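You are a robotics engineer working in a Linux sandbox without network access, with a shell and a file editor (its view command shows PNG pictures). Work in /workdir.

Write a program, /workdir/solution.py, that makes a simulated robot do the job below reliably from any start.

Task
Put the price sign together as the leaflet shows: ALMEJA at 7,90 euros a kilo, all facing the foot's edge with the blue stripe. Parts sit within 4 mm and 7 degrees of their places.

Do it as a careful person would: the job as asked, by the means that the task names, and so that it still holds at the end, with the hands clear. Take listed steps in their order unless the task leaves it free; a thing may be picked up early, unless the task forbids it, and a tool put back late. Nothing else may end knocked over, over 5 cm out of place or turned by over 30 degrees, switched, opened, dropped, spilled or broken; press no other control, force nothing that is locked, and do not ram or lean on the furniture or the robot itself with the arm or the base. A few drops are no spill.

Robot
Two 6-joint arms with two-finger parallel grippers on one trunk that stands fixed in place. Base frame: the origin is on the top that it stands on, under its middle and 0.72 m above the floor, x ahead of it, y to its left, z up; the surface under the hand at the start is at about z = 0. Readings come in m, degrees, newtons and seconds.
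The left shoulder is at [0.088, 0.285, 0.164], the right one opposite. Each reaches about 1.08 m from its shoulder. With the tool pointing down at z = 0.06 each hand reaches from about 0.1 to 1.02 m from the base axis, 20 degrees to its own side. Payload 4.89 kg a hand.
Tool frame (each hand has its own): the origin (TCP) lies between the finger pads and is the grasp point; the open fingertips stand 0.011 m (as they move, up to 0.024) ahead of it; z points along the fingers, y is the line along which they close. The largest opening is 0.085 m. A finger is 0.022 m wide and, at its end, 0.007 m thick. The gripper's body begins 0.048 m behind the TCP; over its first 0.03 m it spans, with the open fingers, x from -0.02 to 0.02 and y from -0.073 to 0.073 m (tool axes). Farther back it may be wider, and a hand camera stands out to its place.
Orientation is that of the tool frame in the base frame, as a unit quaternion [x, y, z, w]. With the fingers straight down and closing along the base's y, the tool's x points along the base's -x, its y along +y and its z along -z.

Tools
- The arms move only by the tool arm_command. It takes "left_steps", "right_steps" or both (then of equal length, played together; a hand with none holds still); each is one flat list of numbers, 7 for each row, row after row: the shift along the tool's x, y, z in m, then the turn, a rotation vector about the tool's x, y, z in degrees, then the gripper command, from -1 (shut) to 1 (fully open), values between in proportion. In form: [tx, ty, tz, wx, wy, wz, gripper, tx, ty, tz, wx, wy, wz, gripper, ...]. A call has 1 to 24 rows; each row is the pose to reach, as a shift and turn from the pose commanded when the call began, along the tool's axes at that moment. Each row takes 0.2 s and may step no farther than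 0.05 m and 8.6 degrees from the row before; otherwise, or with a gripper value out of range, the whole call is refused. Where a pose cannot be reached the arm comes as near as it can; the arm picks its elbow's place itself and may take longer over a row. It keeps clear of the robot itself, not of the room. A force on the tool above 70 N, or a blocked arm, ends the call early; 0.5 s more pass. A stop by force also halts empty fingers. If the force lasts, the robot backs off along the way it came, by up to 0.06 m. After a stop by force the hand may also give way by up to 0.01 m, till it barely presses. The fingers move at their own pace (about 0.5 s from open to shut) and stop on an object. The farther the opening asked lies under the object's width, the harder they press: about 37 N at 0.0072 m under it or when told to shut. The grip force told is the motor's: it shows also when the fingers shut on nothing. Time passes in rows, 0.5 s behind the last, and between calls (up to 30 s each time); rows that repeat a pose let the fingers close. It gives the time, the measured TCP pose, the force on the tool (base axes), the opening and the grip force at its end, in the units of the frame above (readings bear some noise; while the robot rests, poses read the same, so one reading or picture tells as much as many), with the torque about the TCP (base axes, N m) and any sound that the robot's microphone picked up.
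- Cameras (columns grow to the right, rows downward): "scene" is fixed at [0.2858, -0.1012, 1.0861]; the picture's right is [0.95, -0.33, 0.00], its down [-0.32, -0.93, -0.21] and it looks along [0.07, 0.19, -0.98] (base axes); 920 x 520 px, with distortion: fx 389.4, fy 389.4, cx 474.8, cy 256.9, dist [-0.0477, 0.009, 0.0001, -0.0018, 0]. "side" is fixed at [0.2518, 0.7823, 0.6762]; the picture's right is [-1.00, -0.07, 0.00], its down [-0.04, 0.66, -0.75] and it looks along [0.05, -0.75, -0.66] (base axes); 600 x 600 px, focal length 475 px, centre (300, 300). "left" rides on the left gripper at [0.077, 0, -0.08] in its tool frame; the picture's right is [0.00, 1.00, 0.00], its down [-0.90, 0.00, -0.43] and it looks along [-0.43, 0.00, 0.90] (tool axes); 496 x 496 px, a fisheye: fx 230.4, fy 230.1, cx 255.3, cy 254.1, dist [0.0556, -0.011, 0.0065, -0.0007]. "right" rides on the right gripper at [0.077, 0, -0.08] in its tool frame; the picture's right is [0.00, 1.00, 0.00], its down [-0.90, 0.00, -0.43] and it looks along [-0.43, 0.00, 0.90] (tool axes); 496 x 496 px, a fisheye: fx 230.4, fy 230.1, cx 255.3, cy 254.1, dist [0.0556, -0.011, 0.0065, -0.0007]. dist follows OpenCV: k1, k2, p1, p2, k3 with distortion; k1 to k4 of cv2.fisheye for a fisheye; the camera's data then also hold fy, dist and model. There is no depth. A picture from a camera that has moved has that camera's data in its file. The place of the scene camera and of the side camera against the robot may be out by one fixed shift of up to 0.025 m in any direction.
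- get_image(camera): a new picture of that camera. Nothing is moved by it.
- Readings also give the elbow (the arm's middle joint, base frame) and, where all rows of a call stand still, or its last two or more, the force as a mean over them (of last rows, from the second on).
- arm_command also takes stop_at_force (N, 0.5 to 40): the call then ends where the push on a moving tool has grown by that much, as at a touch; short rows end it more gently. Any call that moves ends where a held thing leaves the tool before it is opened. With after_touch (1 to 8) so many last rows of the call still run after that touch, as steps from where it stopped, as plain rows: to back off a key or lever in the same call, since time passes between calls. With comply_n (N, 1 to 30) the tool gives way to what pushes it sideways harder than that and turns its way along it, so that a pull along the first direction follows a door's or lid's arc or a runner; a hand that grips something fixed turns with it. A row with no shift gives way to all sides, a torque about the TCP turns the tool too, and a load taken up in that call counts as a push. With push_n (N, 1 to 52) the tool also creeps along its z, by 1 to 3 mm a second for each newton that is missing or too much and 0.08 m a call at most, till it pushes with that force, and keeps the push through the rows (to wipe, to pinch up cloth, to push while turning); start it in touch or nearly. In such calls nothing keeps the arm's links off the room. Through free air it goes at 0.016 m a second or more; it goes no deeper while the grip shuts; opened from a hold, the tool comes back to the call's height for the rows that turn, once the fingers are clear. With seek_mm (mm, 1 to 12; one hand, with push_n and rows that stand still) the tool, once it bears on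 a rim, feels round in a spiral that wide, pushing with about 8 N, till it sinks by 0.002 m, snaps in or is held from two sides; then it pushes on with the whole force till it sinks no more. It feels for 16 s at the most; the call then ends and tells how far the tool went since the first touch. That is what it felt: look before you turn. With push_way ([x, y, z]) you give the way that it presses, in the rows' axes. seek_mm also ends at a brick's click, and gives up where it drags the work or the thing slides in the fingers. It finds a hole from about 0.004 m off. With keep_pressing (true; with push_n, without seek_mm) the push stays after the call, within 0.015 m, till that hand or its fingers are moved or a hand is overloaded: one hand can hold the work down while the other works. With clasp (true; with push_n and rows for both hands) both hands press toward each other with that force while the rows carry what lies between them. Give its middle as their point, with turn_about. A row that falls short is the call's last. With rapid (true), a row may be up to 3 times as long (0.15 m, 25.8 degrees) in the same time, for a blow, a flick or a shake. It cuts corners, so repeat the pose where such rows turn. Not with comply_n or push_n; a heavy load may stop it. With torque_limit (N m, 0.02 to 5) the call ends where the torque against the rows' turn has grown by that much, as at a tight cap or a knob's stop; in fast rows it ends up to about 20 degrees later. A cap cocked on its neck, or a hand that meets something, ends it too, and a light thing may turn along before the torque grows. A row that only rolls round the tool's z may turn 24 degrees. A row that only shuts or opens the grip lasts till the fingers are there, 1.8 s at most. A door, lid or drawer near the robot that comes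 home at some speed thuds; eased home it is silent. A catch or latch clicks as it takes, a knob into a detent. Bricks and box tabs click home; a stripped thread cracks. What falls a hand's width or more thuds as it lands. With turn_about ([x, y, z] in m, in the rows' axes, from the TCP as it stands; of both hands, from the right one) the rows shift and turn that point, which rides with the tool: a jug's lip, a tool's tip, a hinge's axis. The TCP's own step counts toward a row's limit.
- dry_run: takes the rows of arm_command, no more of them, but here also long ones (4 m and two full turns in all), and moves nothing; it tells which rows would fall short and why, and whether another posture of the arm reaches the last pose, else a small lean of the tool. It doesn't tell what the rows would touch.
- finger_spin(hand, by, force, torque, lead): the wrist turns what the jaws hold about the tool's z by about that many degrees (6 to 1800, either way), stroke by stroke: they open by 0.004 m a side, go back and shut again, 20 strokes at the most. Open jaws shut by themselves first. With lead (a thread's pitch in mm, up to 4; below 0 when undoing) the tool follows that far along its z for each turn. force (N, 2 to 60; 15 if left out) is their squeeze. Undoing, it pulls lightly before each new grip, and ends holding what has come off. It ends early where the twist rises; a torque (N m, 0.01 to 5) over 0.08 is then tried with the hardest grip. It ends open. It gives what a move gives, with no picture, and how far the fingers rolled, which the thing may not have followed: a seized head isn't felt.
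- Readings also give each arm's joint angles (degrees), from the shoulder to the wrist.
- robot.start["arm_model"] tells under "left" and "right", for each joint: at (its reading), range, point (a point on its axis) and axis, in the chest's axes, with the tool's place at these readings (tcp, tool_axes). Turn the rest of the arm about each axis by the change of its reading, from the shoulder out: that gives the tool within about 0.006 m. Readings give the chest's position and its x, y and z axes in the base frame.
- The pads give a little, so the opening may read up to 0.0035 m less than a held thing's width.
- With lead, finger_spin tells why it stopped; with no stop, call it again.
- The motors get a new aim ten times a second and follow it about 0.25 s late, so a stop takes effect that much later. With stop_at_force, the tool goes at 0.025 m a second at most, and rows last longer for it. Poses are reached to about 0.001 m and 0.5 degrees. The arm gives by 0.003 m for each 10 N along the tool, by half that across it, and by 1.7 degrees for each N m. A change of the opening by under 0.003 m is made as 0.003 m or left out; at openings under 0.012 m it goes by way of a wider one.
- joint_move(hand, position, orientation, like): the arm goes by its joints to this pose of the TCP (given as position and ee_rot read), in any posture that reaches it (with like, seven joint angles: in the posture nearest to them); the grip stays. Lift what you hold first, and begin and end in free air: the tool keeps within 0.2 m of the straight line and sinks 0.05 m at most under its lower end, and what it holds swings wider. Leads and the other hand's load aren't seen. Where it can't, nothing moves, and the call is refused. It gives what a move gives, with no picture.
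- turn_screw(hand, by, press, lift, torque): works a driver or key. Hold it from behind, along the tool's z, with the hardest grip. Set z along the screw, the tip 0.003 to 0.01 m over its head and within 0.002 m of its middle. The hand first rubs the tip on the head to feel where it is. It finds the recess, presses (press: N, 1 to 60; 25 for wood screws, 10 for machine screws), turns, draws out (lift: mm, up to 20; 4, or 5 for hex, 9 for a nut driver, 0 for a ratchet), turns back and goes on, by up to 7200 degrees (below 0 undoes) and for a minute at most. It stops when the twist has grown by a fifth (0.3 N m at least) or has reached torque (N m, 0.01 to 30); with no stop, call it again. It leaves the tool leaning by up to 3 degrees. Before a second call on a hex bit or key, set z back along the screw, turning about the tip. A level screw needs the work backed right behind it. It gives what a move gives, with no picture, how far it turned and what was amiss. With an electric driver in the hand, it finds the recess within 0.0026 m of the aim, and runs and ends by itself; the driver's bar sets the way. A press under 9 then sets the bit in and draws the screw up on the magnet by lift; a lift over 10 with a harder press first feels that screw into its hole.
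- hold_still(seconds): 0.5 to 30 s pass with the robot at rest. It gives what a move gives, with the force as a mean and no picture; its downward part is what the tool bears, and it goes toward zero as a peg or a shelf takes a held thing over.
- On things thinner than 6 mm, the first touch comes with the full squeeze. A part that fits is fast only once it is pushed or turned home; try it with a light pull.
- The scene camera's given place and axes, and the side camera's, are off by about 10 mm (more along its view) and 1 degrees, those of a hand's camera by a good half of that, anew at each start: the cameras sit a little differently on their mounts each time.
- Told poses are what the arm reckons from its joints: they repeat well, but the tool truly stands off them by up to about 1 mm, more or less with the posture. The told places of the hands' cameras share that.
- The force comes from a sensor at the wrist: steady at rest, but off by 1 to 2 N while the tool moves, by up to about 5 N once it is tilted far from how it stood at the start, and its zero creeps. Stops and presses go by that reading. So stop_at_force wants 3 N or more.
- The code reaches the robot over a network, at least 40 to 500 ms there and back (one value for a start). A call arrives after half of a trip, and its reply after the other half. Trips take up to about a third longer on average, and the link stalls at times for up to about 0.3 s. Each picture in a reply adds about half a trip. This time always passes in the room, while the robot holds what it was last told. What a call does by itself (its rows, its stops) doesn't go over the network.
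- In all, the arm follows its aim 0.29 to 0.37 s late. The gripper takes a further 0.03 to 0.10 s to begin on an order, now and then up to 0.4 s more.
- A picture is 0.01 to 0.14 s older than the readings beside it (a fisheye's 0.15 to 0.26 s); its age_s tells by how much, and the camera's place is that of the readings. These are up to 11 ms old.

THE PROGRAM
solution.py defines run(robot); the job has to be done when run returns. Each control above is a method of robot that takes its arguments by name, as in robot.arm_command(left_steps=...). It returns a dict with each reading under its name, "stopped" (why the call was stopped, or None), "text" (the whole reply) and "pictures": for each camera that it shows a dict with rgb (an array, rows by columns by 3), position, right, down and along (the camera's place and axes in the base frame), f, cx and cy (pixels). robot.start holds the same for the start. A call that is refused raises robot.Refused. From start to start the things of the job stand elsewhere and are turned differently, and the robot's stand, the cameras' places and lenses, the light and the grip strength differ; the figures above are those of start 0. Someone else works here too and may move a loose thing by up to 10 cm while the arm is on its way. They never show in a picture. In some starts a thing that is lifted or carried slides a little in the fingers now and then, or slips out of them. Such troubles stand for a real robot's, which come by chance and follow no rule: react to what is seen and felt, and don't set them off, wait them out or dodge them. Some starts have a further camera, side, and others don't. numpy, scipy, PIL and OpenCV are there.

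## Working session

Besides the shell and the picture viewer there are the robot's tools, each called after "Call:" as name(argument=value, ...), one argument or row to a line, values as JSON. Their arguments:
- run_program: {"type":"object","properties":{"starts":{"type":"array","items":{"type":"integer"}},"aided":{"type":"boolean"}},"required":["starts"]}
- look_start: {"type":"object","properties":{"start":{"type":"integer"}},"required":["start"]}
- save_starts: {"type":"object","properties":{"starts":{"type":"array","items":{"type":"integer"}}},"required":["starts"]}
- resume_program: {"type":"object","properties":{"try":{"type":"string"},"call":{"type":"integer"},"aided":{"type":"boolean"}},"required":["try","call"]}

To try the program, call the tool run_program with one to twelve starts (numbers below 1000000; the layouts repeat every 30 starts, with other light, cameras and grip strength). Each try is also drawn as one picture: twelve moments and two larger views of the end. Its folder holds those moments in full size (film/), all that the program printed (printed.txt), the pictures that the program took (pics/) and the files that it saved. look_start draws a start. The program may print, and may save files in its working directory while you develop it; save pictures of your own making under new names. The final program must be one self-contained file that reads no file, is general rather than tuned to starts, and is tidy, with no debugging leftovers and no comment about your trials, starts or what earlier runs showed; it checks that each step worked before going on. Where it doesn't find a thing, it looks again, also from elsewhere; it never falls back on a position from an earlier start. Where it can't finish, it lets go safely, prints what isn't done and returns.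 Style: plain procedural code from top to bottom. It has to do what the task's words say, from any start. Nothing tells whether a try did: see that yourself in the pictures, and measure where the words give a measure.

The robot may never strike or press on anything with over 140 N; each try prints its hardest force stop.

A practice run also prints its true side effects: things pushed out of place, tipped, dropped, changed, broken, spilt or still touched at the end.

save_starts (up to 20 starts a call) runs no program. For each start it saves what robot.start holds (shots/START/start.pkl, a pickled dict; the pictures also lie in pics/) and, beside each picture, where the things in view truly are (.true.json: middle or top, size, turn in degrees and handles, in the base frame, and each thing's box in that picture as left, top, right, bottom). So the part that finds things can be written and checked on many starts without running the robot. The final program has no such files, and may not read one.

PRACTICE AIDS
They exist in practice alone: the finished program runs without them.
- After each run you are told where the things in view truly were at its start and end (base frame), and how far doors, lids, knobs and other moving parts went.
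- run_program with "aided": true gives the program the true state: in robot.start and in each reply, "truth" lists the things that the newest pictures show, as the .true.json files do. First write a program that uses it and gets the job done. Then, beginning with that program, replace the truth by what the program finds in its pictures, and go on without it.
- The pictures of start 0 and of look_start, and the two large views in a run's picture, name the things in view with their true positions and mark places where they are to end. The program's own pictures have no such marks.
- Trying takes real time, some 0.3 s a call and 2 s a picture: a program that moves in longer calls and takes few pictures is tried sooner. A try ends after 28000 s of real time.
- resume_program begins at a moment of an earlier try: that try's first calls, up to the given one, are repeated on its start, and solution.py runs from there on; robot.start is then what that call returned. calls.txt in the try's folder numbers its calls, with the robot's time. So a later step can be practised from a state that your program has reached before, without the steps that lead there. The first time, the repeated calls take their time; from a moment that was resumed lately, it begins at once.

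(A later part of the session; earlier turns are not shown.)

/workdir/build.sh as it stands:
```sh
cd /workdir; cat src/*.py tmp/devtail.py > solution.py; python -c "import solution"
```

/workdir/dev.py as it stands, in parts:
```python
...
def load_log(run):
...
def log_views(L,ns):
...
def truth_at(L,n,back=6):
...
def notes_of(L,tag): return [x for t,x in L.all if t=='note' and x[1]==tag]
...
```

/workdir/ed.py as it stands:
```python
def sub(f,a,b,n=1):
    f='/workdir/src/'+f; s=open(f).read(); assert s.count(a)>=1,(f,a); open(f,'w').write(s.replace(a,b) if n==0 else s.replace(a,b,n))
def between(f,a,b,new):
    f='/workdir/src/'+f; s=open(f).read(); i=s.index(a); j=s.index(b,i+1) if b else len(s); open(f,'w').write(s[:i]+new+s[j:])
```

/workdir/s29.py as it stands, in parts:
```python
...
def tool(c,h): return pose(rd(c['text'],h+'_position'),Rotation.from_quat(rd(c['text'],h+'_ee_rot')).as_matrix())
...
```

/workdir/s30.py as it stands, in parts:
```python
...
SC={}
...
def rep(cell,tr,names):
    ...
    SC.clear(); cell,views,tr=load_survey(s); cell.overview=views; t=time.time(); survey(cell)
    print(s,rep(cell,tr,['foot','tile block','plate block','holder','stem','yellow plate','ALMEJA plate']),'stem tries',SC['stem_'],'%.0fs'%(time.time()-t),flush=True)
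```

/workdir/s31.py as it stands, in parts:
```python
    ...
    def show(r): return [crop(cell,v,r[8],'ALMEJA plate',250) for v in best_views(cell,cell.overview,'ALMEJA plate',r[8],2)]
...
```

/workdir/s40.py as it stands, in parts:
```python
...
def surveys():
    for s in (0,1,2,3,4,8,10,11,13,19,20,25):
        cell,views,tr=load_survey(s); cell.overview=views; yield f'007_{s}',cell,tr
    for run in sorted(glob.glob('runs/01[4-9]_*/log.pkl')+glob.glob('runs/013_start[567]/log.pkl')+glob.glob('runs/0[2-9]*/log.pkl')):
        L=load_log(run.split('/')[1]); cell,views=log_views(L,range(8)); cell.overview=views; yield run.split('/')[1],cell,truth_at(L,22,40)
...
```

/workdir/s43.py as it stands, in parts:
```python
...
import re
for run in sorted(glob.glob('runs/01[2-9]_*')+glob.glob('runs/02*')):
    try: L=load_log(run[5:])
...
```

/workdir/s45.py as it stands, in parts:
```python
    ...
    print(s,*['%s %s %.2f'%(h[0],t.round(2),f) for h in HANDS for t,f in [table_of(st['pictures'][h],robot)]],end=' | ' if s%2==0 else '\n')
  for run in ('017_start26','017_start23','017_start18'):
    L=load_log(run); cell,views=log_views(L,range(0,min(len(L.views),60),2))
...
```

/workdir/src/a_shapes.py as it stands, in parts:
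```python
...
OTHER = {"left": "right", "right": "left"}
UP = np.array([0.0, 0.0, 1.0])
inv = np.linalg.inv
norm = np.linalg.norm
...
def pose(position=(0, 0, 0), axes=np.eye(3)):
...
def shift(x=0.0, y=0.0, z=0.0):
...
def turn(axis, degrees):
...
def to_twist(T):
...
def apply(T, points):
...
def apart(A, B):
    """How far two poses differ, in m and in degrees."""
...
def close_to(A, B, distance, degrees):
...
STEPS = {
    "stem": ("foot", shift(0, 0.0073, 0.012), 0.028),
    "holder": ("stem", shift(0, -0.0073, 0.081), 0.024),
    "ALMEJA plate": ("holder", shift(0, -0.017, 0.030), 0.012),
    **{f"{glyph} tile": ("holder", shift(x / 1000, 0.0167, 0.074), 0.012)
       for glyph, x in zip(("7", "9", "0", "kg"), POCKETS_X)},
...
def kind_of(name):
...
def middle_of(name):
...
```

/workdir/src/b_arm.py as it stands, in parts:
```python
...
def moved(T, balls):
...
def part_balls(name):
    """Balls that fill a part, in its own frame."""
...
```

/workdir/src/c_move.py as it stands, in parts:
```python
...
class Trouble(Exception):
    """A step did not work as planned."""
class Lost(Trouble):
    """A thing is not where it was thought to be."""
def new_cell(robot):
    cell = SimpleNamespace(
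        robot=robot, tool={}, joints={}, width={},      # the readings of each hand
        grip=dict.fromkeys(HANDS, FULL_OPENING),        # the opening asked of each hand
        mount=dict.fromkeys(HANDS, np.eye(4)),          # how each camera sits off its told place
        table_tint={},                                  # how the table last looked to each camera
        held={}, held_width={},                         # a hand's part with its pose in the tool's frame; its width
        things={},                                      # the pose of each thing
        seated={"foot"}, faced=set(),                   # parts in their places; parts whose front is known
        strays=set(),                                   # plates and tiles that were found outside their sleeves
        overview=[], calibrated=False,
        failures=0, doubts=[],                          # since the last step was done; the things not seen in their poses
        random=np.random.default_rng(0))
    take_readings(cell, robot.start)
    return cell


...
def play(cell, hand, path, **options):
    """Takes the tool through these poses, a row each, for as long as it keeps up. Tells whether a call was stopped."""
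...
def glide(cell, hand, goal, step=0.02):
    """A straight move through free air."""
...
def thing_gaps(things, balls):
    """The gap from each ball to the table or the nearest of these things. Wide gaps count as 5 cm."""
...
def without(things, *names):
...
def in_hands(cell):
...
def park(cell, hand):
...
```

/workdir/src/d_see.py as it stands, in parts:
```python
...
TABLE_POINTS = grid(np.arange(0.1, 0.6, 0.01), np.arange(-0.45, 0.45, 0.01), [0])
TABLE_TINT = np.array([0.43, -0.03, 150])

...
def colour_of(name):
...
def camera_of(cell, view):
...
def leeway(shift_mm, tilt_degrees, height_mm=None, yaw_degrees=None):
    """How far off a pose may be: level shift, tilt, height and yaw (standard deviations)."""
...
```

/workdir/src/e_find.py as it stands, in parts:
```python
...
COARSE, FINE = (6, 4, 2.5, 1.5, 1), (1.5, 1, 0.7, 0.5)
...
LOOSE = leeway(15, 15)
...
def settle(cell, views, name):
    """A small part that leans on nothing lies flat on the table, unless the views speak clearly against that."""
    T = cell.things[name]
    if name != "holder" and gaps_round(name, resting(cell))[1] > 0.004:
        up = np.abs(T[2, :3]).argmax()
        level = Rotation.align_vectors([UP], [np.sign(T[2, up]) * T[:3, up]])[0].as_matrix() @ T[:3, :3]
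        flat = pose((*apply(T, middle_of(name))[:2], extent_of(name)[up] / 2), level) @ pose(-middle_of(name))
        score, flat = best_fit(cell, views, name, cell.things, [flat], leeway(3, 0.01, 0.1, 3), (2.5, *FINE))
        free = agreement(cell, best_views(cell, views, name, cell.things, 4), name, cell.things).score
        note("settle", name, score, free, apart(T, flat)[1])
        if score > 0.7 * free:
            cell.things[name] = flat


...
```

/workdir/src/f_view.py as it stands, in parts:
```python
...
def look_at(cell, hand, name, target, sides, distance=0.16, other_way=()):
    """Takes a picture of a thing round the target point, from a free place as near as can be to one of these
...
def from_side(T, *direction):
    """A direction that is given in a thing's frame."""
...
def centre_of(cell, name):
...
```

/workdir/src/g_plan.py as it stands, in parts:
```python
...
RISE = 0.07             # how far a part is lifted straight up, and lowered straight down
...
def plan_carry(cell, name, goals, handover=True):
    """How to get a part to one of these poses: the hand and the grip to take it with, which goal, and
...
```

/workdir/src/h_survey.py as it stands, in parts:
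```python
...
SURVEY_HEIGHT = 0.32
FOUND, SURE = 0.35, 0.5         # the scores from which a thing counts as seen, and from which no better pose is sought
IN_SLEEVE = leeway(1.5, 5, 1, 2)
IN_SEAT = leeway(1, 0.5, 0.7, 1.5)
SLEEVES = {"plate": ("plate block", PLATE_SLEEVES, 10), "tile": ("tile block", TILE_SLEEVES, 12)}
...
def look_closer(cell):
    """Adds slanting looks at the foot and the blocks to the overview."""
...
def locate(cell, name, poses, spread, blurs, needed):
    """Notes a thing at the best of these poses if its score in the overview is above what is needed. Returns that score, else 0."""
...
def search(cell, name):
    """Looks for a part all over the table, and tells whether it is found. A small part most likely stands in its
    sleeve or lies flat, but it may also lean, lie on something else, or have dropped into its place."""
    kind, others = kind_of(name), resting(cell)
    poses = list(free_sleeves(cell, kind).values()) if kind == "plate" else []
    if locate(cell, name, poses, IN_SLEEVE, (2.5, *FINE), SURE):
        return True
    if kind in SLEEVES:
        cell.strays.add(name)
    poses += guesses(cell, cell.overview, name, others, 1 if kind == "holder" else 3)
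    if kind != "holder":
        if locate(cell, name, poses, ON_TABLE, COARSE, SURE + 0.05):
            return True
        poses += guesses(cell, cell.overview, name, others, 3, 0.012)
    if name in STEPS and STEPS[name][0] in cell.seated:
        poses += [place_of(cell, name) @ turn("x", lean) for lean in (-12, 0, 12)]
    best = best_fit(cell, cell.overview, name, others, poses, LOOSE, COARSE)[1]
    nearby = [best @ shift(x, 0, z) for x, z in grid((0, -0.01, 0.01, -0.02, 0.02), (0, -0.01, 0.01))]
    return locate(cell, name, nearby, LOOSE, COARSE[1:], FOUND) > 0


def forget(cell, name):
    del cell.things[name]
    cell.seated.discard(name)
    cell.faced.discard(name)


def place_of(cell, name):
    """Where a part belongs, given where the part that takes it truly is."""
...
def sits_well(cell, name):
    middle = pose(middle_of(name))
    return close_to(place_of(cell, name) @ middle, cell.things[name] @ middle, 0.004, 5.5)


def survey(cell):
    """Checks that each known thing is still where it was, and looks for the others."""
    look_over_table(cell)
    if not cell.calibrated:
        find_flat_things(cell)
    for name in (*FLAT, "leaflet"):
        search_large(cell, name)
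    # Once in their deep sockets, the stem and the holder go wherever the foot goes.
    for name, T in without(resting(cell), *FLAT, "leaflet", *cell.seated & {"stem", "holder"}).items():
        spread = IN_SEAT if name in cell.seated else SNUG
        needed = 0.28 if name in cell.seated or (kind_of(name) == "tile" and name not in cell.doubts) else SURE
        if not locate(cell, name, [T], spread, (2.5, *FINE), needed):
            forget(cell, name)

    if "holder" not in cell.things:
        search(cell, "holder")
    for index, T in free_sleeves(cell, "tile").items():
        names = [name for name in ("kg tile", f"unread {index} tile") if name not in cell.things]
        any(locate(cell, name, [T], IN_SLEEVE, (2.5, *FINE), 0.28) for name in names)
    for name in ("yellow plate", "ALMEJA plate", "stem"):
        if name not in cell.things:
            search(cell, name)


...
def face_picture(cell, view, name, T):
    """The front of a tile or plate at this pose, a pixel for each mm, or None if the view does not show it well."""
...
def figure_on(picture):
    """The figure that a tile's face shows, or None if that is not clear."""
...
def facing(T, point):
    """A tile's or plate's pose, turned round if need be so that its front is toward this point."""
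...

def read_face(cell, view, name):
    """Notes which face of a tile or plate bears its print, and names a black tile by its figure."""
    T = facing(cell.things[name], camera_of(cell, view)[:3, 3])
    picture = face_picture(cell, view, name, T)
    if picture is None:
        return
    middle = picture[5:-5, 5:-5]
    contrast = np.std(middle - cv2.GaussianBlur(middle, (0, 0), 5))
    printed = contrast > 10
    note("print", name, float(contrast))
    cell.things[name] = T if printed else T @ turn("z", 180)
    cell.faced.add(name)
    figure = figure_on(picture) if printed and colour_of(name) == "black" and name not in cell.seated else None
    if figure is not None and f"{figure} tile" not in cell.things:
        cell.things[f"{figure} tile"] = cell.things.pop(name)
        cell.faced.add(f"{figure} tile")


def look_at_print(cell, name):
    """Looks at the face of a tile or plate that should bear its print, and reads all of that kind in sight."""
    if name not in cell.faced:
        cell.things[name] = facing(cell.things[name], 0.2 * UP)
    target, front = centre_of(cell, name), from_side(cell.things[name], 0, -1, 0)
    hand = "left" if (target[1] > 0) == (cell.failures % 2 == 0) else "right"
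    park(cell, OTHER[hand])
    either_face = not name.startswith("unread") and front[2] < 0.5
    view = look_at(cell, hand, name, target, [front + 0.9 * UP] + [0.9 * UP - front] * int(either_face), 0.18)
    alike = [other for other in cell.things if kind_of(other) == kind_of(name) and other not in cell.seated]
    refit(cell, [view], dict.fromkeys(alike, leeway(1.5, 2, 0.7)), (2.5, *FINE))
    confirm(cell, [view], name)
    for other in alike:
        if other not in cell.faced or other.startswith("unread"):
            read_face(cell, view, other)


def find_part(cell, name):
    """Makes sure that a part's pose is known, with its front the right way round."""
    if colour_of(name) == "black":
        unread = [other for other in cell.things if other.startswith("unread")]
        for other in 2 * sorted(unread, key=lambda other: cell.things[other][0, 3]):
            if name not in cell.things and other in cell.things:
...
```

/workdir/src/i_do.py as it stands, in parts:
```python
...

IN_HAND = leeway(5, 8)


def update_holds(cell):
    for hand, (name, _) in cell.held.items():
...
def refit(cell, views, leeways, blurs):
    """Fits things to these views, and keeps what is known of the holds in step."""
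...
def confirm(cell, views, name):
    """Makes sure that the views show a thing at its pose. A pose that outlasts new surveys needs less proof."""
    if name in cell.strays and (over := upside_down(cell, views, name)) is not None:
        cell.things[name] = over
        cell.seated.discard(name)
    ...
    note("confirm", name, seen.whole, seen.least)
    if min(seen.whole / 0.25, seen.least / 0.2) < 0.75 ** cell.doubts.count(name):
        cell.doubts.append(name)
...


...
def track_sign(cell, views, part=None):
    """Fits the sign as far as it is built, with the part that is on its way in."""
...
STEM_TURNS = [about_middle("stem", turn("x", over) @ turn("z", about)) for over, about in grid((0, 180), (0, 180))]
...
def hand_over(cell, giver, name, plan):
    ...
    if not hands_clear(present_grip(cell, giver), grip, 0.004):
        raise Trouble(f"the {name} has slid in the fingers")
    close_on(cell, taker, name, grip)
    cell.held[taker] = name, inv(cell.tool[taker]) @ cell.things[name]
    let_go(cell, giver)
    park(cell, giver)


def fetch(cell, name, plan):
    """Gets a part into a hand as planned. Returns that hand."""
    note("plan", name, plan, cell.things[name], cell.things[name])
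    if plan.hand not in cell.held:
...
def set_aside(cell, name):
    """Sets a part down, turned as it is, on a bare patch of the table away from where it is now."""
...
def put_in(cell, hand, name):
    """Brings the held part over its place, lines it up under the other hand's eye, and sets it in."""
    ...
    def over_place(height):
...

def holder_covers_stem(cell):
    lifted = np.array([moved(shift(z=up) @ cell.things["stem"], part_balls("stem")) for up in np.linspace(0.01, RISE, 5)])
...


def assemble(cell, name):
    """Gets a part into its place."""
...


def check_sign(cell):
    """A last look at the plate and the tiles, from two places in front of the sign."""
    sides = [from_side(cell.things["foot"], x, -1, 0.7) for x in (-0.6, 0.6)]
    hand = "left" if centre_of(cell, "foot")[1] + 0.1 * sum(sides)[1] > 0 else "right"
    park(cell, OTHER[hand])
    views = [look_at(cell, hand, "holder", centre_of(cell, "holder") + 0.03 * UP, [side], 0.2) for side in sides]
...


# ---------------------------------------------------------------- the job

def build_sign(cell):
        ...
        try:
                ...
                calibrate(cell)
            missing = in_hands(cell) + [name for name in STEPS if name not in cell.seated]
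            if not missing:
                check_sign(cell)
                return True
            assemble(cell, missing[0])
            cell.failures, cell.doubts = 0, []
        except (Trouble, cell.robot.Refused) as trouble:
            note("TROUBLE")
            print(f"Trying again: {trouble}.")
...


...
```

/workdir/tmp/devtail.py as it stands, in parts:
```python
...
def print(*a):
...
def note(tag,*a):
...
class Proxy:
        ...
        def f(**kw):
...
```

View /workdir/tmp/s.png

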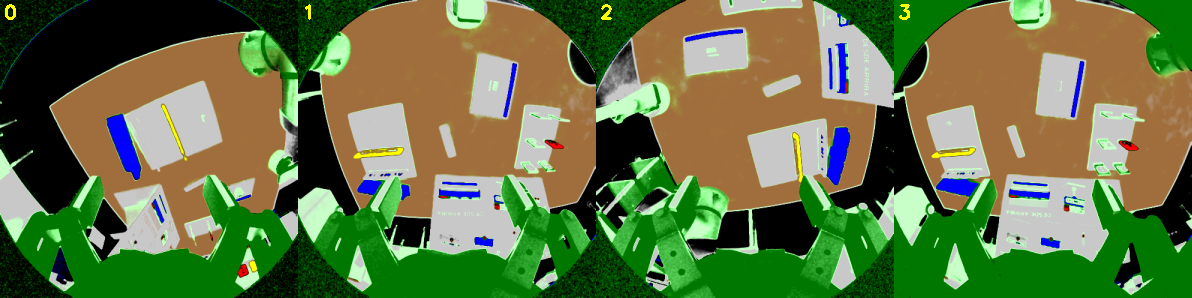

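```bash
cd /workdir && export OMP_NUM_THREADS=1 && sed -i 's/np.array(\[0.43, -0.03, 150\])/np.array([0.43, 0.03, 150])/' src/d_see.py && grep -v SOUND runs/017_start18/notes.txt | cut -c1-250 | sed -n 1,24p; echo; grep -v SOUND runs/017_start21/notes.txt | cut -c1-250 | sed -n '1,9p'; grep -n "0 tile" runs/017_start21/notes.txt | grep -v "Trying" | cut -c1-220
```

```text
#34 plan stem right w24 at[ 0 -2 52] lean0 => w12 at[ 0  0 85] lean0
#40 closed stem 0.0005025 0.024 0.024 foot:0.56 leaflet:0.78 holder:0.64 ALMEJA plate:0.71 stem:0.61 foot:0.63/0.57 settle:0.61/0.60/1 settle:0.50/0.77/3 stem:0.76/0.78 ~foot:0.30/0.19 ~plate block:0.60/0.37
#49 held stem [2.4, -0.1, 1.1, -1.7, -3.5, 0.1]
#52 closed stem 0.0007637 0.012 0.012 stem:0.45/0.43
#62 held stem [-1.6, 0.3, -1.2, -1.0, 0.7, 0.1]
#62 high stem [0.3, -1.6, 72.2, -0.7, -1.0, -0.4] stem:0.36/0.25 foot:0.48/0.45 ~holder:0.51/0.51 ~tile block:0.57/0.45 ~foot:0.34/0.30 ~plate block:0.68/0.60
#69 held stem [0.9, -0.1, 1.0, 0.5, -0.7, 0.0]
#69 low stem [-0.8, 1.6, 34.6, 0.7, 0.7, 0.1] stem:0.45/0.40 foot:0.47/0.44
#71 aim 0 0 0.001635
#75 TROUBLE foot:0.42/0.39 stem:0.26/0.19
Trying again: the stem is not where it should be.
#93 plan holder right w13 at[ 0 17 60] lean30 -> w13 at[ 0 17 60] lean30
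#100 closed holder 0.001055 0.0132 0.013 foot:0.54 leaflet:0.72 holder:0.67 ALMEJA plate:0.75 stem:0.29 stem:0.10 stem:0.25 holder:0.64/0.66 ~holder:0.64/0.65 ~plate block:0.66/0.64
#143 TROUBLE foot:0.50 leaflet:0.72 holder:0.69 ALMEJA plate:0.74 stem:0.09 stem:0.22 stem:0.09 stem:0.22 stem:0.23 stem:0.29
Trying again: the stem is not to be seen.
#162 plan holder right w13 at[ 0 17 60] lean30 -> w13 at[ 0 17 60] lean30
#168 closed holder 0.0005756 0.0128 0.013 foot:0.54 leaflet:0.66 holder:0.68 ALMEJA plate:0.71 stem:0.09 stem:0.20 holder:0.62/0.55 ~holder:0.63/0.56
#214 plan holder right w18 at[30 -7 33] lean45 => w13 at[ 0 17 60] lean0
#221 closed holder 0.0004936 0.0168 0.0176 foot:0.53 leaflet:0.67 holder:0.00 ALMEJA plate:0.65 holder:0.67 stem:0.06 stem:0.03 stem:0.06 stem:0.03 stem:0.25 stem:0.35 holder:0.55/0.55 ~holder:0.59/0.61 ~plate block:0.72/0.64
#230 held holder [0.1, -1.4, 1.8, 0.1, 0.3, 0.2]
#233 closed holder 0.0005798 0.0132 0.013 holder:0.65/0.65
#243 held holder [-0.9, 0.5, -0.8, 0.3, 0.2, -0.4]
#243 high holder [1.1, -0.3, 69.7, 0.4, -0.8, -0.0] holder:0.61/0.57 foot:0.51/0.35 ~tile block:0.55/0.45 ~foot:0.49/0.34 ~plate block:0.62/0.57
#250 held holder [0.4, -0.1, 1.1, -0.5, 0.1, 0.1]

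#32 plan stem right w24 at[ 0 -2 52] lean0 => w12 at[ 0  0 85] lean0
#41 closed stem 0.0006761 0.024 0.024 foot:0.69 leaflet:0.59 holder:0.73 ALMEJA plate:0.66 stem:0.61 foot:0.68/0.65 settle:0.61/0.59/1 settle:0.62/0.81/3 stem:0.70/0.55
#50 held stem [-1.3, -0.4, -0.5, -2.3, -0.9, 0.2]
#53 closed stem 0.0004581 0.012 0.012 stem:0.58/0.54
#62 held stem [-1.2, -1.3, 0.6, 0.3, 0.8, 4.2]
#62 TROUBLE stem:0.26/0.19
Trying again: the stem is not where it should be.
#81 plan stem left w12 at[-1  0 86] lean0 -> w12 at[-1  0 86] lean1
#89 held stem [0.5, 0.6, 0.4, -0.3, -0.3, -4.4] foot:0.65 leaflet:0.54 holder:0.74 ALMEJA plate:0.68
34:#167 print unread 0 tile 28.79 unread 3 tile:0.60/0.58
61:#226 plan 0 tile left w6 at[ 0  0 44] lean1 -> w6 at[ 0  0 44] lean1
62:#232 closed 0 tile 0.001045 0.006 0.006 0 tile:0.34/0.24 ~foot:0.32/0.26 ~tile block:0.62/0.42
63:#242 held 0 tile [-2.7, -0.3, -0.8, 0.4, 0.5, 1.6]
64:#242 high 0 tile [1.6, -0.5, 71.5, 0.4, 0.5, -1.9] 0 tile:0.58/0.59 holder:0.59/0.58 ~foot:0.65/0.63 ~plate block:0.62/0.53 ~holder:0.58/0.57 ~tile block:0.56/0.47
65:#248 held 0 tile [-0.2, 0.4, 0.5, 0.5, 0.1, -1.2]
66:#248 low 0 tile [-0.1, -0.2, 18.6, -0.7, 0.3, 1.3] 0 tile:0.55/0.51 holder:0.58/0.56
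68:#254 done 0 tile [0.5, 0.8, 0.1, 0.4, -0.1, 0.4] holder:0.58/0.56 0 tile:0.50/0.52
82:#287 final 0 tile [-0.7, 4.0, -2.5, -0.8, -0.3, 5.1] 0 tile:0.62/0.61
85:#305 plan 0 tile left w6 at[ 0  0 44] lean0 -> w6 at[ 0  0 44] lean0
86:#312 closed 0 tile 0.0004758 0.006 0.006 foot:0.65 leaflet:0.55 ALMEJA plate:0.70 0 tile:0.50/0.34 ~foot:0.69/0.67 ~holder:0.46/0.48 ~tile block:0.54/0.49
87:#319 held 0 tile [-2.8, -0.8, -2.4, -0.5, 1.2, 0.9]
88:#319 high 0 tile [1.2, -0.1, 74.3, 0.6, 1.8, -3.0] 0 tile:0.54/0.55 holder:0.58/0.60 ~foot:0.65/0.62 ~plate block:0.61/0.53 ~holder:0.57/0.57 ~tile block:0.57/0.50
89:#325 held 0 tile [0.2, -0.1, 0.8, -1.0, -0.1, 2.0]
90:#325 low 0 tile [-0.6, 0.5, 19.5, -0.9, -0.3, 2.5] 0 tile:0.48/0.36 holder:0.58/0.57
92:#331 done 0 tile [0.8, 0.7, 0.2, -0.0, -0.4, 0.3] holder:0.59/0.55 0 tile:0.46/0.43
98:#337 final 0 tile [-0.9, 5.0, -2.1, -0.1, -0.2, 5.0] 0 tile:0.61/0.60
101:#355 plan 0 tile left w6 at[ 0  0 44] lean0 -> w6 at[ 0  0 44] lean0
102:#358 TROUBLE foot:0.65 leaflet:0.56 ALMEJA plate:0.70 0 tile:0.36/0.18
109:#380 final 0 tile [-0.7, 4.4, -2.6, -1.4, -0.4, 5.9] 0 tile:0.63/0.62
112:#398 plan 0 tile left w6 at[ 0  0 44] lean1 -> w6 at[ 0  0 44] lean0
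113:#401 TROUBLE foot:0.65 leaflet:0.57 ALMEJA plate:0.70 0 tile:0.33/0.15
115:#420 plan 0 tile right w6 at[ 0  0 44] lean1 -> w6 at[ 0  0 44] lean0
116:#423 TROUBLE foot:0.66 leaflet:0.55 ALMEJA plate:0.70 0 tile:0.07/0.07
118:#447 print 0 tile 47.15 foot:0.61 leaflet:0.52 ALMEJA plate:0.75 wayup:0.67/0.50 0 tile:0.69/0.61
125:#452 final 0 tile [0.7, 1.1, -1.5, -0.6, 0.2, 0.8] wayup:0.51/0.37 0 tile:0.53/0.48
```

```bash
cd /workdir && export OMP_NUM_THREADS=1 && cat > s46.py <<'E'
# confirm scores against truth
from s37 import *
from collections import defaultdict
S=defaultdict(list)
for run in sorted(glob.glob('runs/01[4-9]_*')+glob.glob('runs/02*')):
    try: L=load_log(run[5:])
    except Exception: continue
    for tag in ('confirm','around'):
      for n,_,a in notes_of(L,tag):
        name=a[0]; ks=[k for k,f in enumerate(L.fits) if f['call']<=n and name in f['after']]
        t=truth_at(L,n,2).get(TN.get(name,''))
        if not ks or not t or (name=='foot' and run<'runs/018' ): continue
        T=L.fits[ks[-1]]['after'][name]; e=norm(apply(T,middle_of(name))-t['centre'])*1000; tilt=np.degrees(np.arccos(np.clip(T[2,2],-1,1))); de=abs(tilt-t['tilt'])
        if name=='stem': de=min(de,abs(180-tilt-t['tilt']))
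        k=(tag,kind_of(name) if colour_of(name)!='red' else 'kg')
        S[k+('ok' if e<4.5 and de<8 else 'BAD',)].append((min(a[1]/0.25,a[2]/0.2),a[1],a[2],e,de,run[5:].replace('_start','/')+f'#{n}'))
for k in sorted(S):
    v=sorted(S[k]); v=v[:7] if k[2]=='ok' else v[::-1][:12]
    print(k,len(S[k]),' '.join(f'{x[1]:.2f}/{x[2]:.2f}'+(f'({x[3]:.0f}mm,{x[4]:.0f}d,{x[5]})' if k[2]=='BAD' else '') for x in v))
E
python s46.py
```

```text
('around', 'holder', 'BAD') 3 0.27/0.22(6mm,46d,014/15#71) 0.25/0.17(6mm,46d,014/15#67) 0.17/0.14(20mm,0d,014/14#423)
('around', 'holder', 'ok') 64 0.46/0.48 0.46/0.40 0.49/0.45 0.51/0.51 0.53/0.53 0.53/0.52 0.54/0.54
('around', 'plate block', 'ok') 87 0.46/0.27 0.50/0.29 0.49/0.32 0.41/0.37 0.42/0.38 0.53/0.34 0.43/0.37
('around', 'tile block', 'ok') 125 0.43/0.40 0.49/0.35 0.52/0.37 0.48/0.45 0.53/0.39 0.49/0.39 0.52/0.39
('confirm', 'holder', 'BAD') 4 0.17/0.13(20mm,1d,014/14#429) 0.16/0.13(23mm,1d,014/14#435) 0.18/0.13(20mm,0d,014/14#423) 0.03/0.00(64mm,1d,014/9#66)
('confirm', 'holder', 'ok') 177 0.50/0.41 0.52/0.50 0.54/0.54 0.54/0.51 0.55/0.53 0.56/0.55 0.56/0.56
('confirm', 'kg', 'ok') 54 0.15/0.13 0.56/0.49 0.57/0.53 0.59/0.58 0.65/0.61 0.66/0.68 0.66/0.58
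('confirm', 'plate', 'BAD') 10 0.83/0.33(11mm,1d,014/9#167) 0.54/0.29(17mm,5d,016/16#758) 0.71/0.26(5mm,3d,016/17#345) 0.67/0.17(24mm,1d,014/9#219) 0.71/0.15(16mm,1d,014/9#178) 0.30/0.13(641mm,1d,016/17#483) 0.24/0.12(11mm,1d,014/9#161) 0.57/0.11(640mm,12d,016/17#460) 0.55/0.10(18mm,0d,014/9#184) 0.56/0.10(24mm,0d,014/9#225)
('confirm', 'plate', 'ok') 70 0.73/0.17 0.79/0.49 0.80/0.52 0.80/0.52 0.71/0.54 0.72/0.55 0.69/0.56
('confirm', 'stem', 'BAD') 7 0.43/0.43(5mm,1d,014/15#67) 0.41/0.42(5mm,1d,014/15#71) 0.71/0.28(7mm,1d,014/15#56) 0.33/0.31(7mm,0d,014/15#77) 0.35/0.26(5mm,2d,014/15#83) 0.01/0.00(90mm,1d,016/17#43) 0.00/0.00(50mm,0d,014/14#38)
('confirm', 'stem', 'ok') 53 0.32/0.17 0.26/0.19 0.29/0.26 0.36/0.25 0.33/0.25 0.35/0.32 0.35/0.34
('confirm', 'tile', 'BAD') 17 0.58/0.54(12mm,180d,016/16#286) 0.48/0.38(12mm,178d,016/16#744) 0.47/0.42(3mm,179d,016/16#706) 0.51/0.37(14mm,178d,016/16#644) 0.44/0.36(1mm,176d,016/16#279) 0.45/0.33(12mm,179d,016/16#653) 0.40/0.33(2mm,180d,016/16#676) 0.55/0.31(13mm,180d,016/16#750) 0.38/0.36(1mm,178d,016/16#700) 0.49/0.29(13mm,180d,016/16#787) 0.37/0.29(3mm,178d,016/16#738) 0.57/0.28(13mm,179d,016/16#292)
('confirm', 'tile', 'ok') 192 0.07/0.07 0.33/0.15 0.18/0.18 0.36/0.18 0.36/0.18 0.43/0.20 0.34/0.24
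```

```bash
cd /workdir && export OMP_NUM_THREADS=1 && cat > t3.py <<'E'
from ed import *
sub('e_find.py','leeway(3, 0.01, 0.1, 3)','leeway(3, 0.01, 0.7, 3)')
sub('c_move.py','''        seated={"foot"}, faced=set(),                   # parts in their places; parts whose front is known
''','''        seated={"foot"},                                # parts in their places
        faced=set(), read=set(),                        # parts whose front is known; tiles whose figure was read
''')
sub('h_survey.py','''    return locate(cell, name, nearby, LOOSE, COARSE[1:], FOUND) > 0
''','''    # Standing in its socket, the stem mirrors the table and hardly shows.
    return bool(locate(cell, name, nearby, LOOSE, COARSE[1:], FOUND)
                or name == "stem" and locate(cell, name, [place_of(cell, name)], IN_SEAT, (2.5, *FINE), FAINT))
''')
sub('h_survey.py','''FOUND, SURE = 0.35, 0.5         # the scores from which a thing counts as seen, and from which no better pose is sought
''','''# The scores from which a thing counts as seen where it is expected, as found anywhere, and as found beyond doubt.
FAINT, FOUND, SURE = 0.24, 0.35, 0.5
''')
sub('h_survey.py','''    del cell.things[name]
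    cell.seated.discard(name)
    cell.faced.discard(name)
''','''    del cell.things[name]
    for known in (cell.seated, cell.faced, cell.read):
        known.discard(name)
''')
sub('h_survey.py','''    middle = pose(middle_of(name))
    return close_to(place_of(cell, name) @ middle, cell.things[name] @ middle, 0.004, 5.5)
''','''    """Whether a part is in its socket, which leaves it less than 2 mm of play. The rest is for errors of sight."""
    middle = pose(middle_of(name))
    return close_to(place_of(cell, name) @ middle, cell.things[name] @ middle, 0.0065, 9)
''')
sub('h_survey.py','''        needed = 0.28 if name in cell.seated or (kind_of(name) == "tile" and name not in cell.doubts) else SURE
''','''        needed = FAINT if name in cell.seated or (kind_of(name) == "tile" and name not in cell.doubts) else SURE
''')
sub('h_survey.py','''        any(locate(cell, name, [T], IN_SLEEVE, (2.5, *FINE), 0.28) for name in names)''','''        any(locate(cell, name, [T], IN_SLEEVE, (2.5, *FINE), FAINT) for name in names)''')
sub('h_survey.py','FAINT, FOUND, SURE = 0.24,','FAINT, FOUND, SURE = 0.26,')
between('h_survey.py','def read_face(',None,'''def read_face(cell, view, name):
    """Notes which face of a tile or plate bears its print, and names a black tile by its figure."""
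    T = facing(cell.things[name], camera_of(cell, view)[:3, 3])
    picture = face_picture(cell, view, name, T)
    if picture is None:
        return
    middle = picture[5:-5, 5:-5]
    contrast = np.std(middle - cv2.GaussianBlur(middle, (0, 0), 5))
    printed = contrast > 10
    note("print", name, float(contrast))
    cell.things[name] = T if printed else T @ turn("z", 180)
    cell.faced.add(name)
    figure = figure_on(picture) if printed and colour_of(name) == "black" and name not in cell.read else None
    if figure is not None:
        true_name = f"{figure} tile"
        if true_name not in cell.things:
            cell.things[true_name] = cell.things[name]
            cell.held = {hand: (true_name if held == name else held, in_tool) for hand, (held, in_tool) in cell.held.items()}
            cell.strays |= {true_name} if name in cell.strays else set()
            cell.faced.add(true_name)
            forget(cell, name)
        cell.read.add(true_name)


def look_at_print(cell, name):
    """Looks at the face of a tile or plate that should bear its print, and reads all of that kind in sight."""
    if name not in cell.faced:
        cell.things[name] = facing(cell.things[name], 0.2 * UP)
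    target, front = centre_of(cell, name), from_side(cell.things[name], 0, -1, 0)
    hand = "left" if (target[1] > 0) == (cell.failures % 2 == 0) else "right"
    park(cell, OTHER[hand])
    either_face = not name.startswith("unread") and front[2] < 0.5
    view = look_at(cell, hand, name, target, [front + 0.9 * UP] + [0.9 * UP - front] * int(either_face), 0.18)
    alike = [other for other in cell.things if kind_of(other) == kind_of(name) and other not in cell.seated]
    refit(cell, [view], dict.fromkeys(alike, leeway(1.5, 2, 0.7)), (2.5, *FINE))
    confirm(cell, [view], name)
    for other in alike:
        if other not in cell.faced or other.startswith("unread"):
            read_face(cell, view, other)


def find_part(cell, name):
    """Makes sure that a part's pose is known, with its front the right way round."""
    if colour_of(name) == "black":
        unread = [other for other in cell.things if other.startswith("unread")]
        for other in 2 * sorted(unread, key=lambda other: cell.things[other][0, 3]):
            if name not in cell.things and other in cell.things:
                look_at_print(cell, other)
    if name not in cell.things and not search(cell, name):
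        look_closer(cell)
        if not search(cell, name):
            raise Lost(f"the {name} is not to be seen")
    if not cell.held:
        settle(cell, cell.overview, name)
    if kind_of(name) in SLEEVES and name not in cell.faced:
        look_at_print(cell, name)
        if name not in cell.faced:
            raise Trouble(f"the print of the {name} is not to be seen")
''')
sub('i_do.py','''IN_HAND = leeway(5, 8)
''','''IN_HAND = leeway(5, 8)
# The agreement, on the whole and at the least, that close views must show.
PROOF = {"foot": (0.22, 0.17), "stem": (0.15, 0.1), "holder": (0.3, 0.25), "plate": (0.3, 0.22), "tile": (0.2, 0.12)}
''')
sub('i_do.py','''    if min(seen.whole / 0.25, seen.least / 0.2) < 0.75''','''    if np.divide((seen.whole, seen.least), PROOF[kind_of(name)]).min() < 0.75''')
sub('i_do.py','''        raise Trouble(f"the {name} has slid in the fingers")

    glide(cell, hand, over_place(RISE))
''','''        raise Trouble(f"the {name} has slid in the fingers")
    if colour_of(name) == "black" and name not in cell.read:
        front = from_side(cell.things[name], 0, -1, 0.1)
        read_face(cell, look_at(cell, watcher, name, centre_of(cell, name), [front], 0.18, way), name)
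        update_holds(cell)
        if name not in cell.things or not close_to(way[0], over_place(0), 0.01, 7):
            raise Trouble(f"the tile in the hand does not show the front of the {name}")

    glide(cell, hand, over_place(RISE))
''')
between('i_do.py','def assemble(','# ---------------------------------------------------------------- the job','''def inspect(cell, names):
    """Looks at parts in their places, from two sides in front of the sign."""
    sides = [from_side(cell.things["foot"], x, -1, 0.7) for x in (-0.6, 0.6)]
    hand = "left" if centre_of(cell, "foot")[1] + 0.1 * sum(sides)[1] > 0 else "right"
    target = np.mean([centre_of(cell, name) for name in names], axis=0)
    park(cell, OTHER[hand])
    views = [look_at(cell, hand, names[0], target, [side], 0.2) for side in sides]
    track_sign(cell, views)
    for name in names:
        refit(cell, views, {name: IN_SEAT}, (2.5, *FINE))
        confirm(cell, views, name)
        if kind_of(name) in SLEEVES:
            read_face(cell, views[0], name)
        note("final", name, to_twist(inv(place_of(cell, name)) @ cell.things.get(name, np.eye(4))))
        if name not in cell.things or not sits_well(cell, name):
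            cell.seated.discard(name)
            raise Lost(f"the {name} does not sit well")


def assemble(cell, name):
    """Gets a part into its place."""
    turns = STEM_TURNS if name == "stem" else [np.eye(4)]
    goals = [place_of(cell, name) @ T for T in turns]
    if name == "stem" and not cell.held and "holder" in cell.things:
        if cell.failures == 5 or (holder_covers_stem(cell) if "stem" in cell.things else cell.failures == 1):
            set_aside(cell, "holder")
            survey(cell)
    find_part(cell, name)
    if not cell.held and sits_well(cell, name):
        inspect(cell, [name])
    else:
        plan = plan_carry(cell, name, goals)
        if plan is None or (cell.held and cell.failures == 6):
            (set_aside if cell.held else drag)(cell, name)
            raise Lost(f"there was no good grip on the {name}")
        hand = fetch(cell, name, plan)
        cell.held[hand] = name, cell.held[hand][1] @ inv(turns[plan.goal])
        cell.things[name] = cell.tool[hand] @ cell.held[hand][1]
        put_in(cell, hand, name)
    cell.seated.add(name)


''')
sub('i_do.py','''                check_sign(cell)
                return True
            assemble(cell, missing[0])
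            cell.failures, cell.doubts = 0, []
''','''                inspect(cell, list(STEPS)[1:])
                return True
            if missing[0] not in STEPS:
                set_aside(cell, missing[0])
                raise Lost(f"the {missing[0]} is not part of the price")
            assemble(cell, missing[0])
            cell.failures, cell.doubts = 0, []
''')
E
python t3.py; sh build.sh; grep -n "def sits_well" -B3 -A6 src/h_survey.py
```

```text
118-    return T
119-
120-
121:def sits_well(cell, name):
122-    """Whether a part is in its socket, which leaves it less than 2 mm of play. The rest is for errors of sight."""
123-    middle = pose(middle_of(name))
124-    return close_to(place_of(cell, name) @ middle, cell.things[name] @ middle, 0.0065, 9)
125-
126-
127-def survey(cell):
```

```bash
cd /workdir && export OMP_NUM_THREADS=1 && cat > t3.py <<'E'
from ed import *
between('i_do.py','''    if colour_of(name) == "black" and name not in cell.read:''','''
    glide(cell, hand, over_place(RISE))''','')
sub('i_do.py','''            if missing[0] not in STEPS:
                set_aside(cell, missing[0])
                raise Lost(f"the {missing[0]} is not part of the price")
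''','')
sub('h_survey.py','''            cell.held = {hand: (true_name if held == name else held, in_tool) for hand, (held, in_tool) in cell.held.items()}
''','')
between('i_do.py','def holder_covers_stem(','def inspect(','''def in_the_way(cell, name):
    """A part that has to go before this one can be done, or None: a wrong tile in its pocket, or the holder over the stem."""
    if name == "stem" and "holder" in cell.things:
        if "stem" in cell.things and cell.failures != 5:
            lifted = np.array([moved(shift(z=up) @ cell.things["stem"], part_balls("stem")) for up in np.linspace(0.01, RISE, 5)])
            return "holder" if thing_gaps({"holder": cell.things["holder"]}, lifted).min() < 0.003 else None
        return "holder" if cell.failures in (1, 5) else None
    return next((other for other, T in without(cell.things, name, *cell.seated).items()
                 if kind_of(other) == "tile" and apart(T, place_of(cell, name))[0] < 0.01), None)


''')
between('i_do.py','def assemble(','    if not cell.held and sits_well','''def assemble(cell, name):
    """Gets a part into its place."""
    if not cell.held and (other := in_the_way(cell, name)) is not None:
        set_aside(cell, other)
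        survey(cell)
    find_part(cell, name)
    turns = STEM_TURNS if name == "stem" else [np.eye(4)]
    goals = [place_of(cell, name) @ T for T in turns]
    cell.things[name] = min((cell.things[name] @ T for T in turns), key=lambda T: apart(T, goals[0])[1])
    update_holds(cell)
''')
sub('i_do.py','''            missing = in_hands(cell) + [name for name in STEPS if name not in cell.seated]
            if not missing:
                inspect(cell, list(STEPS)[1:])
                return True
''','''            missing = in_hands(cell) + [name for name in STEPS if name not in cell.seated]
            if not missing:
                inspect(cell, list(STEPS)[1:])
                return True
            if missing[0] not in STEPS:
                set_aside(cell, missing[0])
                continue
''')
E
python t3.py; sh build.sh; sed -n '/^def in_the_way/,$p' src/i_do.py; cat > s47.py <<'E'
from s37 import *
R=[]
for run in sorted(glob.glob('runs/01[2-9]_*')+glob.glob('runs/02*')):
    try: L=load_log(run[5:])
    except Exception: continue
    R+=[(round(a[1]-a[3],2),a[0],round(a[1],2),a[2],run[5:],n) for n,_,a in notes_of(L,'figure')]
print(len(R),sorted(R)[:12]); print(sorted(R,key=lambda r:r[2])[:8])
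E
python s47.py
```

```text
def in_the_way(cell, name):
    """A part that has to go before this one can be done, or None: a wrong tile in its pocket, or the holder over the stem."""
    if name == "stem" and "holder" in cell.things:
        if "stem" in cell.things and cell.failures != 5:
            lifted = np.array([moved(shift(z=up) @ cell.things["stem"], part_balls("stem")) for up in np.linspace(0.01, RISE, 5)])
            return "holder" if thing_gaps({"holder": cell.things["holder"]}, lifted).min() < 0.003 else None
        return "holder" if cell.failures in (1, 5) else None
    return next((other for other, T in without(cell.things, name, *cell.seated).items()
                 if kind_of(other) == "tile" and apart(T, place_of(cell, name))[0] < 0.01), None)


def inspect(cell, names):
    """Looks at parts in their places, from two sides in front of the sign."""
    sides = [from_side(cell.things["foot"], x, -1, 0.7) for x in (-0.6, 0.6)]
    hand = "left" if centre_of(cell, "foot")[1] + 0.1 * sum(sides)[1] > 0 else "right"
    target = np.mean([centre_of(cell, name) for name in names], axis=0)
    park(cell, OTHER[hand])
    views = [look_at(cell, hand, names[0], target, [side], 0.2) for side in sides]
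    track_sign(cell, views)
    for name in names:
        refit(cell, views, {name: IN_SEAT}, (2.5, *FINE))
        confirm(cell, views, name)
        if kind_of(name) in SLEEVES:
            read_face(cell, views[0], name)
        note("final", name, to_twist(inv(place_of(cell, name)) @ cell.things.get(name, np.eye(4))))
        if name not in cell.things or not sits_well(cell, name):
            cell.seated.discard(name)
            raise Lost(f"the {name} does not sit well")


def assemble(cell, name):
    """Gets a part into its place."""
    if not cell.held and (other := in_the_way(cell, name)) is not None:
        set_aside(cell, other)
        survey(cell)
    find_part(cell, name)
    turns = STEM_TURNS if name == "stem" else [np.eye(4)]
    goals = [place_of(cell, name) @ T for T in turns]
    cell.things[name] = min((cell.things[name] @ T for T in turns), key=lambda T: apart(T, goals[0])[1])
    update_holds(cell)
    if not cell.held and sits_well(cell, name):
        inspect(cell, [name])
    else:
        plan = plan_carry(cell, name, goals)
        if plan is None or (cell.held and cell.failures == 6):
            (set_aside if cell.held else drag)(cell, name)
            raise Lost(f"there was no good grip on the {name}")
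        hand = fetch(cell, name, plan)
        cell.held[hand] = name, cell.held[hand][1] @ inv(turns[plan.goal])
        cell.things[name] = cell.tool[hand] @ cell.held[hand][1]
        put_in(cell, hand, name)
    cell.seated.add(name)


# ---------------------------------------------------------------- the job

def build_sign(cell):
    """Goes through the steps, and takes stock again when one fails. Tells whether the sign is done."""
    lost, failures_in_all = True, 0
    while cell.failures < 12 and failures_in_all < 40:
        try:
            if lost:
                survey(cell)
                lost = False
            if not cell.calibrated:
                calibrate(cell)
            missing = in_hands(cell) + [name for name in STEPS if name not in cell.seated]
            if not missing:
                inspect(cell, list(STEPS)[1:])
                return True
            if missing[0] not in STEPS:
                set_aside(cell, missing[0])
                continue
            assemble(cell, missing[0])
            cell.failures, cell.doubts = 0, []
        except (Trouble, cell.robot.Refused) as trouble:
            note("TROUBLE")
            print(f"Trying again: {trouble}.")
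            cell.failures, failures_in_all = cell.failures + 1, failures_in_all + 1
            lost = lost or isinstance(trouble, Lost) or cell.failures % 3 == 0
    return False


def withdraw(cell, hand):
    """Puts down what the hand still holds, and parks it."""
    try:
        if hand in cell.held:
            set_aside(cell, cell.held[hand][0])
        park(cell, hand)
    except (Trouble, cell.robot.Refused) as trouble:
        print(f"The {hand} hand is not parked: {trouble}.")


def run(robot):
    cell = new_cell(robot)
    for hand in HANDS:
        glide(cell, hand, shift(z=max(0, SURVEY_HEIGHT + 0.02 - cell.tool[hand][2, 3])) @ cell.tool[hand])
    done = build_sign(cell)
    for hand in sorted(HANDS, key=lambda hand: hand not in cell.held):
        withdraw(cell, hand)
    missing = [name for name in STEPS if name not in cell.seated]
    print("The sign is put together." if done else f"Not done: {', '.join(missing) or 'the last check of the sign'}.")
98 [(0.03, '4', 0.48, '0', '016_start16', 266), (0.07, '7', 0.88, '2', '017_start23', 193), (0.07, '7', 0.89, '2', '013_start2', 143), (0.07, '7', 0.89, '2', '013_start5', 146), (0.07, '7', 0.9, '2', '012_start3', 161), (0.07, '7', 0.9, '2', '013_start0', 126), (0.08, '0', 0.88, '9', '017_start21', 447), (0.08, '7', 0.89, '2', '014_start12', 189), (0.08, '7', 0.89, '2', '014_start14', 459), (0.08, '7', 0.89, '2', '017_start21', 169), (0.08, '7', 0.9, '2', '017_start18', 293), (0.09, '7', 0.87, '2', '012_start2', 157)]
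[(0.03, '4', 0.48, '0', '016_start16', 266), (0.21, '4', 0.77, '9', '012_start2', 154), (0.2, '4', 0.77, '9', '012_start3', 159), (0.2, '4', 0.77, '9', '013_start3', 186), (0.2, '4', 0.77, '9', '017_start21', 167), (0.2, '4', 0.77, '9', '017_start24', 128), (0.21, '4', 0.78, '9', '013_start2', 140), (0.21, '4', 0.78, '9', '014_start12', 187)]
```

```bash
cd /workdir && export OMP_NUM_THREADS=1 && (python s30.py 0 1 2 3 4 8 > tmp/o1.txt 2>&1 &) ; python s30.py 10 11 13 19 20 25; sleep 20; cat tmp/o1.txt; cat > t2.py <<'E'
from s30 import *
for run in ('017_start26',):
  L=load_log(run)
  for k in (0,32):
    cell,views=log_views(L,range(k,k+8)); cell.overview=views; tr=truth_at(L,20,20); SC.clear(); survey(cell)
    print(run,rep(cell,tr,['foot','tile block','plate block','holder','stem','yellow plate','ALMEJA plate']),list(cell.things))
E
python t2.py
```

```text
10 foot:0.67 tile b:0.57 plate :0.69 holder:0.75 stem:0.58 yellow:0.72 ALMEJA:0.68 stem tries  0.58 20s
11 foot:0.62 tile b:0.58 plate :0.49 holder:0.70 stem:0.57 yellow:0.73 ALMEJA:0.84 stem tries  0.57 46s
13 foot:0.71 tile b:0.58 plate :0.56 holder:0.70 stem:0.64 yellow:0.71 ALMEJA:0.63 stem tries  0.64 22s
19 foot:0.77 tile b:0.61 plate :0.66 holder:0.72 stem:0.65 yellow:0.80 ALMEJA:0.70 stem tries  0.65 22s
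20 foot:0.61 tile b:0.56 plate :0.66 holder:0.71 stem:0.64 yellow:0.78 ALMEJA:0.71 stem tries  0.64 22s
25 foot:0.57 tile b:0.58 plate :0.61 holder:0.69(ERR 5mm -0d) stem:0.55 yellow:0.71 ALMEJA:0.70 stem tries  0.55 20s
0 foot:0.55 tile b:0.58 plate :0.57 holder:0.68 stem:0.76 yellow:0.67 ALMEJA:0.65 stem tries  0.76 21s
1 foot:0.73 tile b:0.60 plate :0.57 holder:0.64 stem:0.65(ERR 5mm -1d) yellow:0.58 ALMEJA:0.55 stem tries  0.53 0.65 27s
2 foot:0.74 tile b:0.63 plate :0.65 holder:0.68 stem:0.77 yellow:0.79 ALMEJA:0.81 stem tries  0.77 22s
3 foot:0.70 tile b:0.55 plate :0.65 holder:0.68 stem:0.65 yellow:0.54(ERR 4mm 0d) ALMEJA:0.54 stem tries  0.65 21s
4 foot:0.74 tile b:0.58 plate :0.71 holder:0.74 stem:0.59 yellow:0.77 ALMEJA:0.79 stem tries  0.59 23s
8 foot:0.73 tile b:0.60 plate :0.73 holder:0.71 stem:0.58 yellow:0.78 ALMEJA:0.64 stem tries  0.53 0.58 26s
017_start26 foot:0.68 tile b:0.59 plate :0.69 holder:0.70 stem:0.59 yellow:0.69 ALMEJA:0.73 ['foot', 'tile block', 'plate block', 'leaflet', 'holder', 'unread 0 tile', 'unread 1 tile', 'unread 2 tile', 'unread 3 tile', 'kg tile', 'unread 5 tile', 'yellow plate', 'ALMEJA plate', 'stem']
017_start26 foot:0.68 tile b:0.62 plate :0.68 holder:0.72 stem:0.61 yellow:0.56 ALMEJA:0.76 ['foot', 'tile block', 'plate block', 'leaflet', 'holder', 'unread 0 tile', 'kg tile', 'unread 2 tile', 'unread 3 tile', 'unread 4 tile', 'unread 5 tile', 'yellow plate', 'ALMEJA plate', 'stem']
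```

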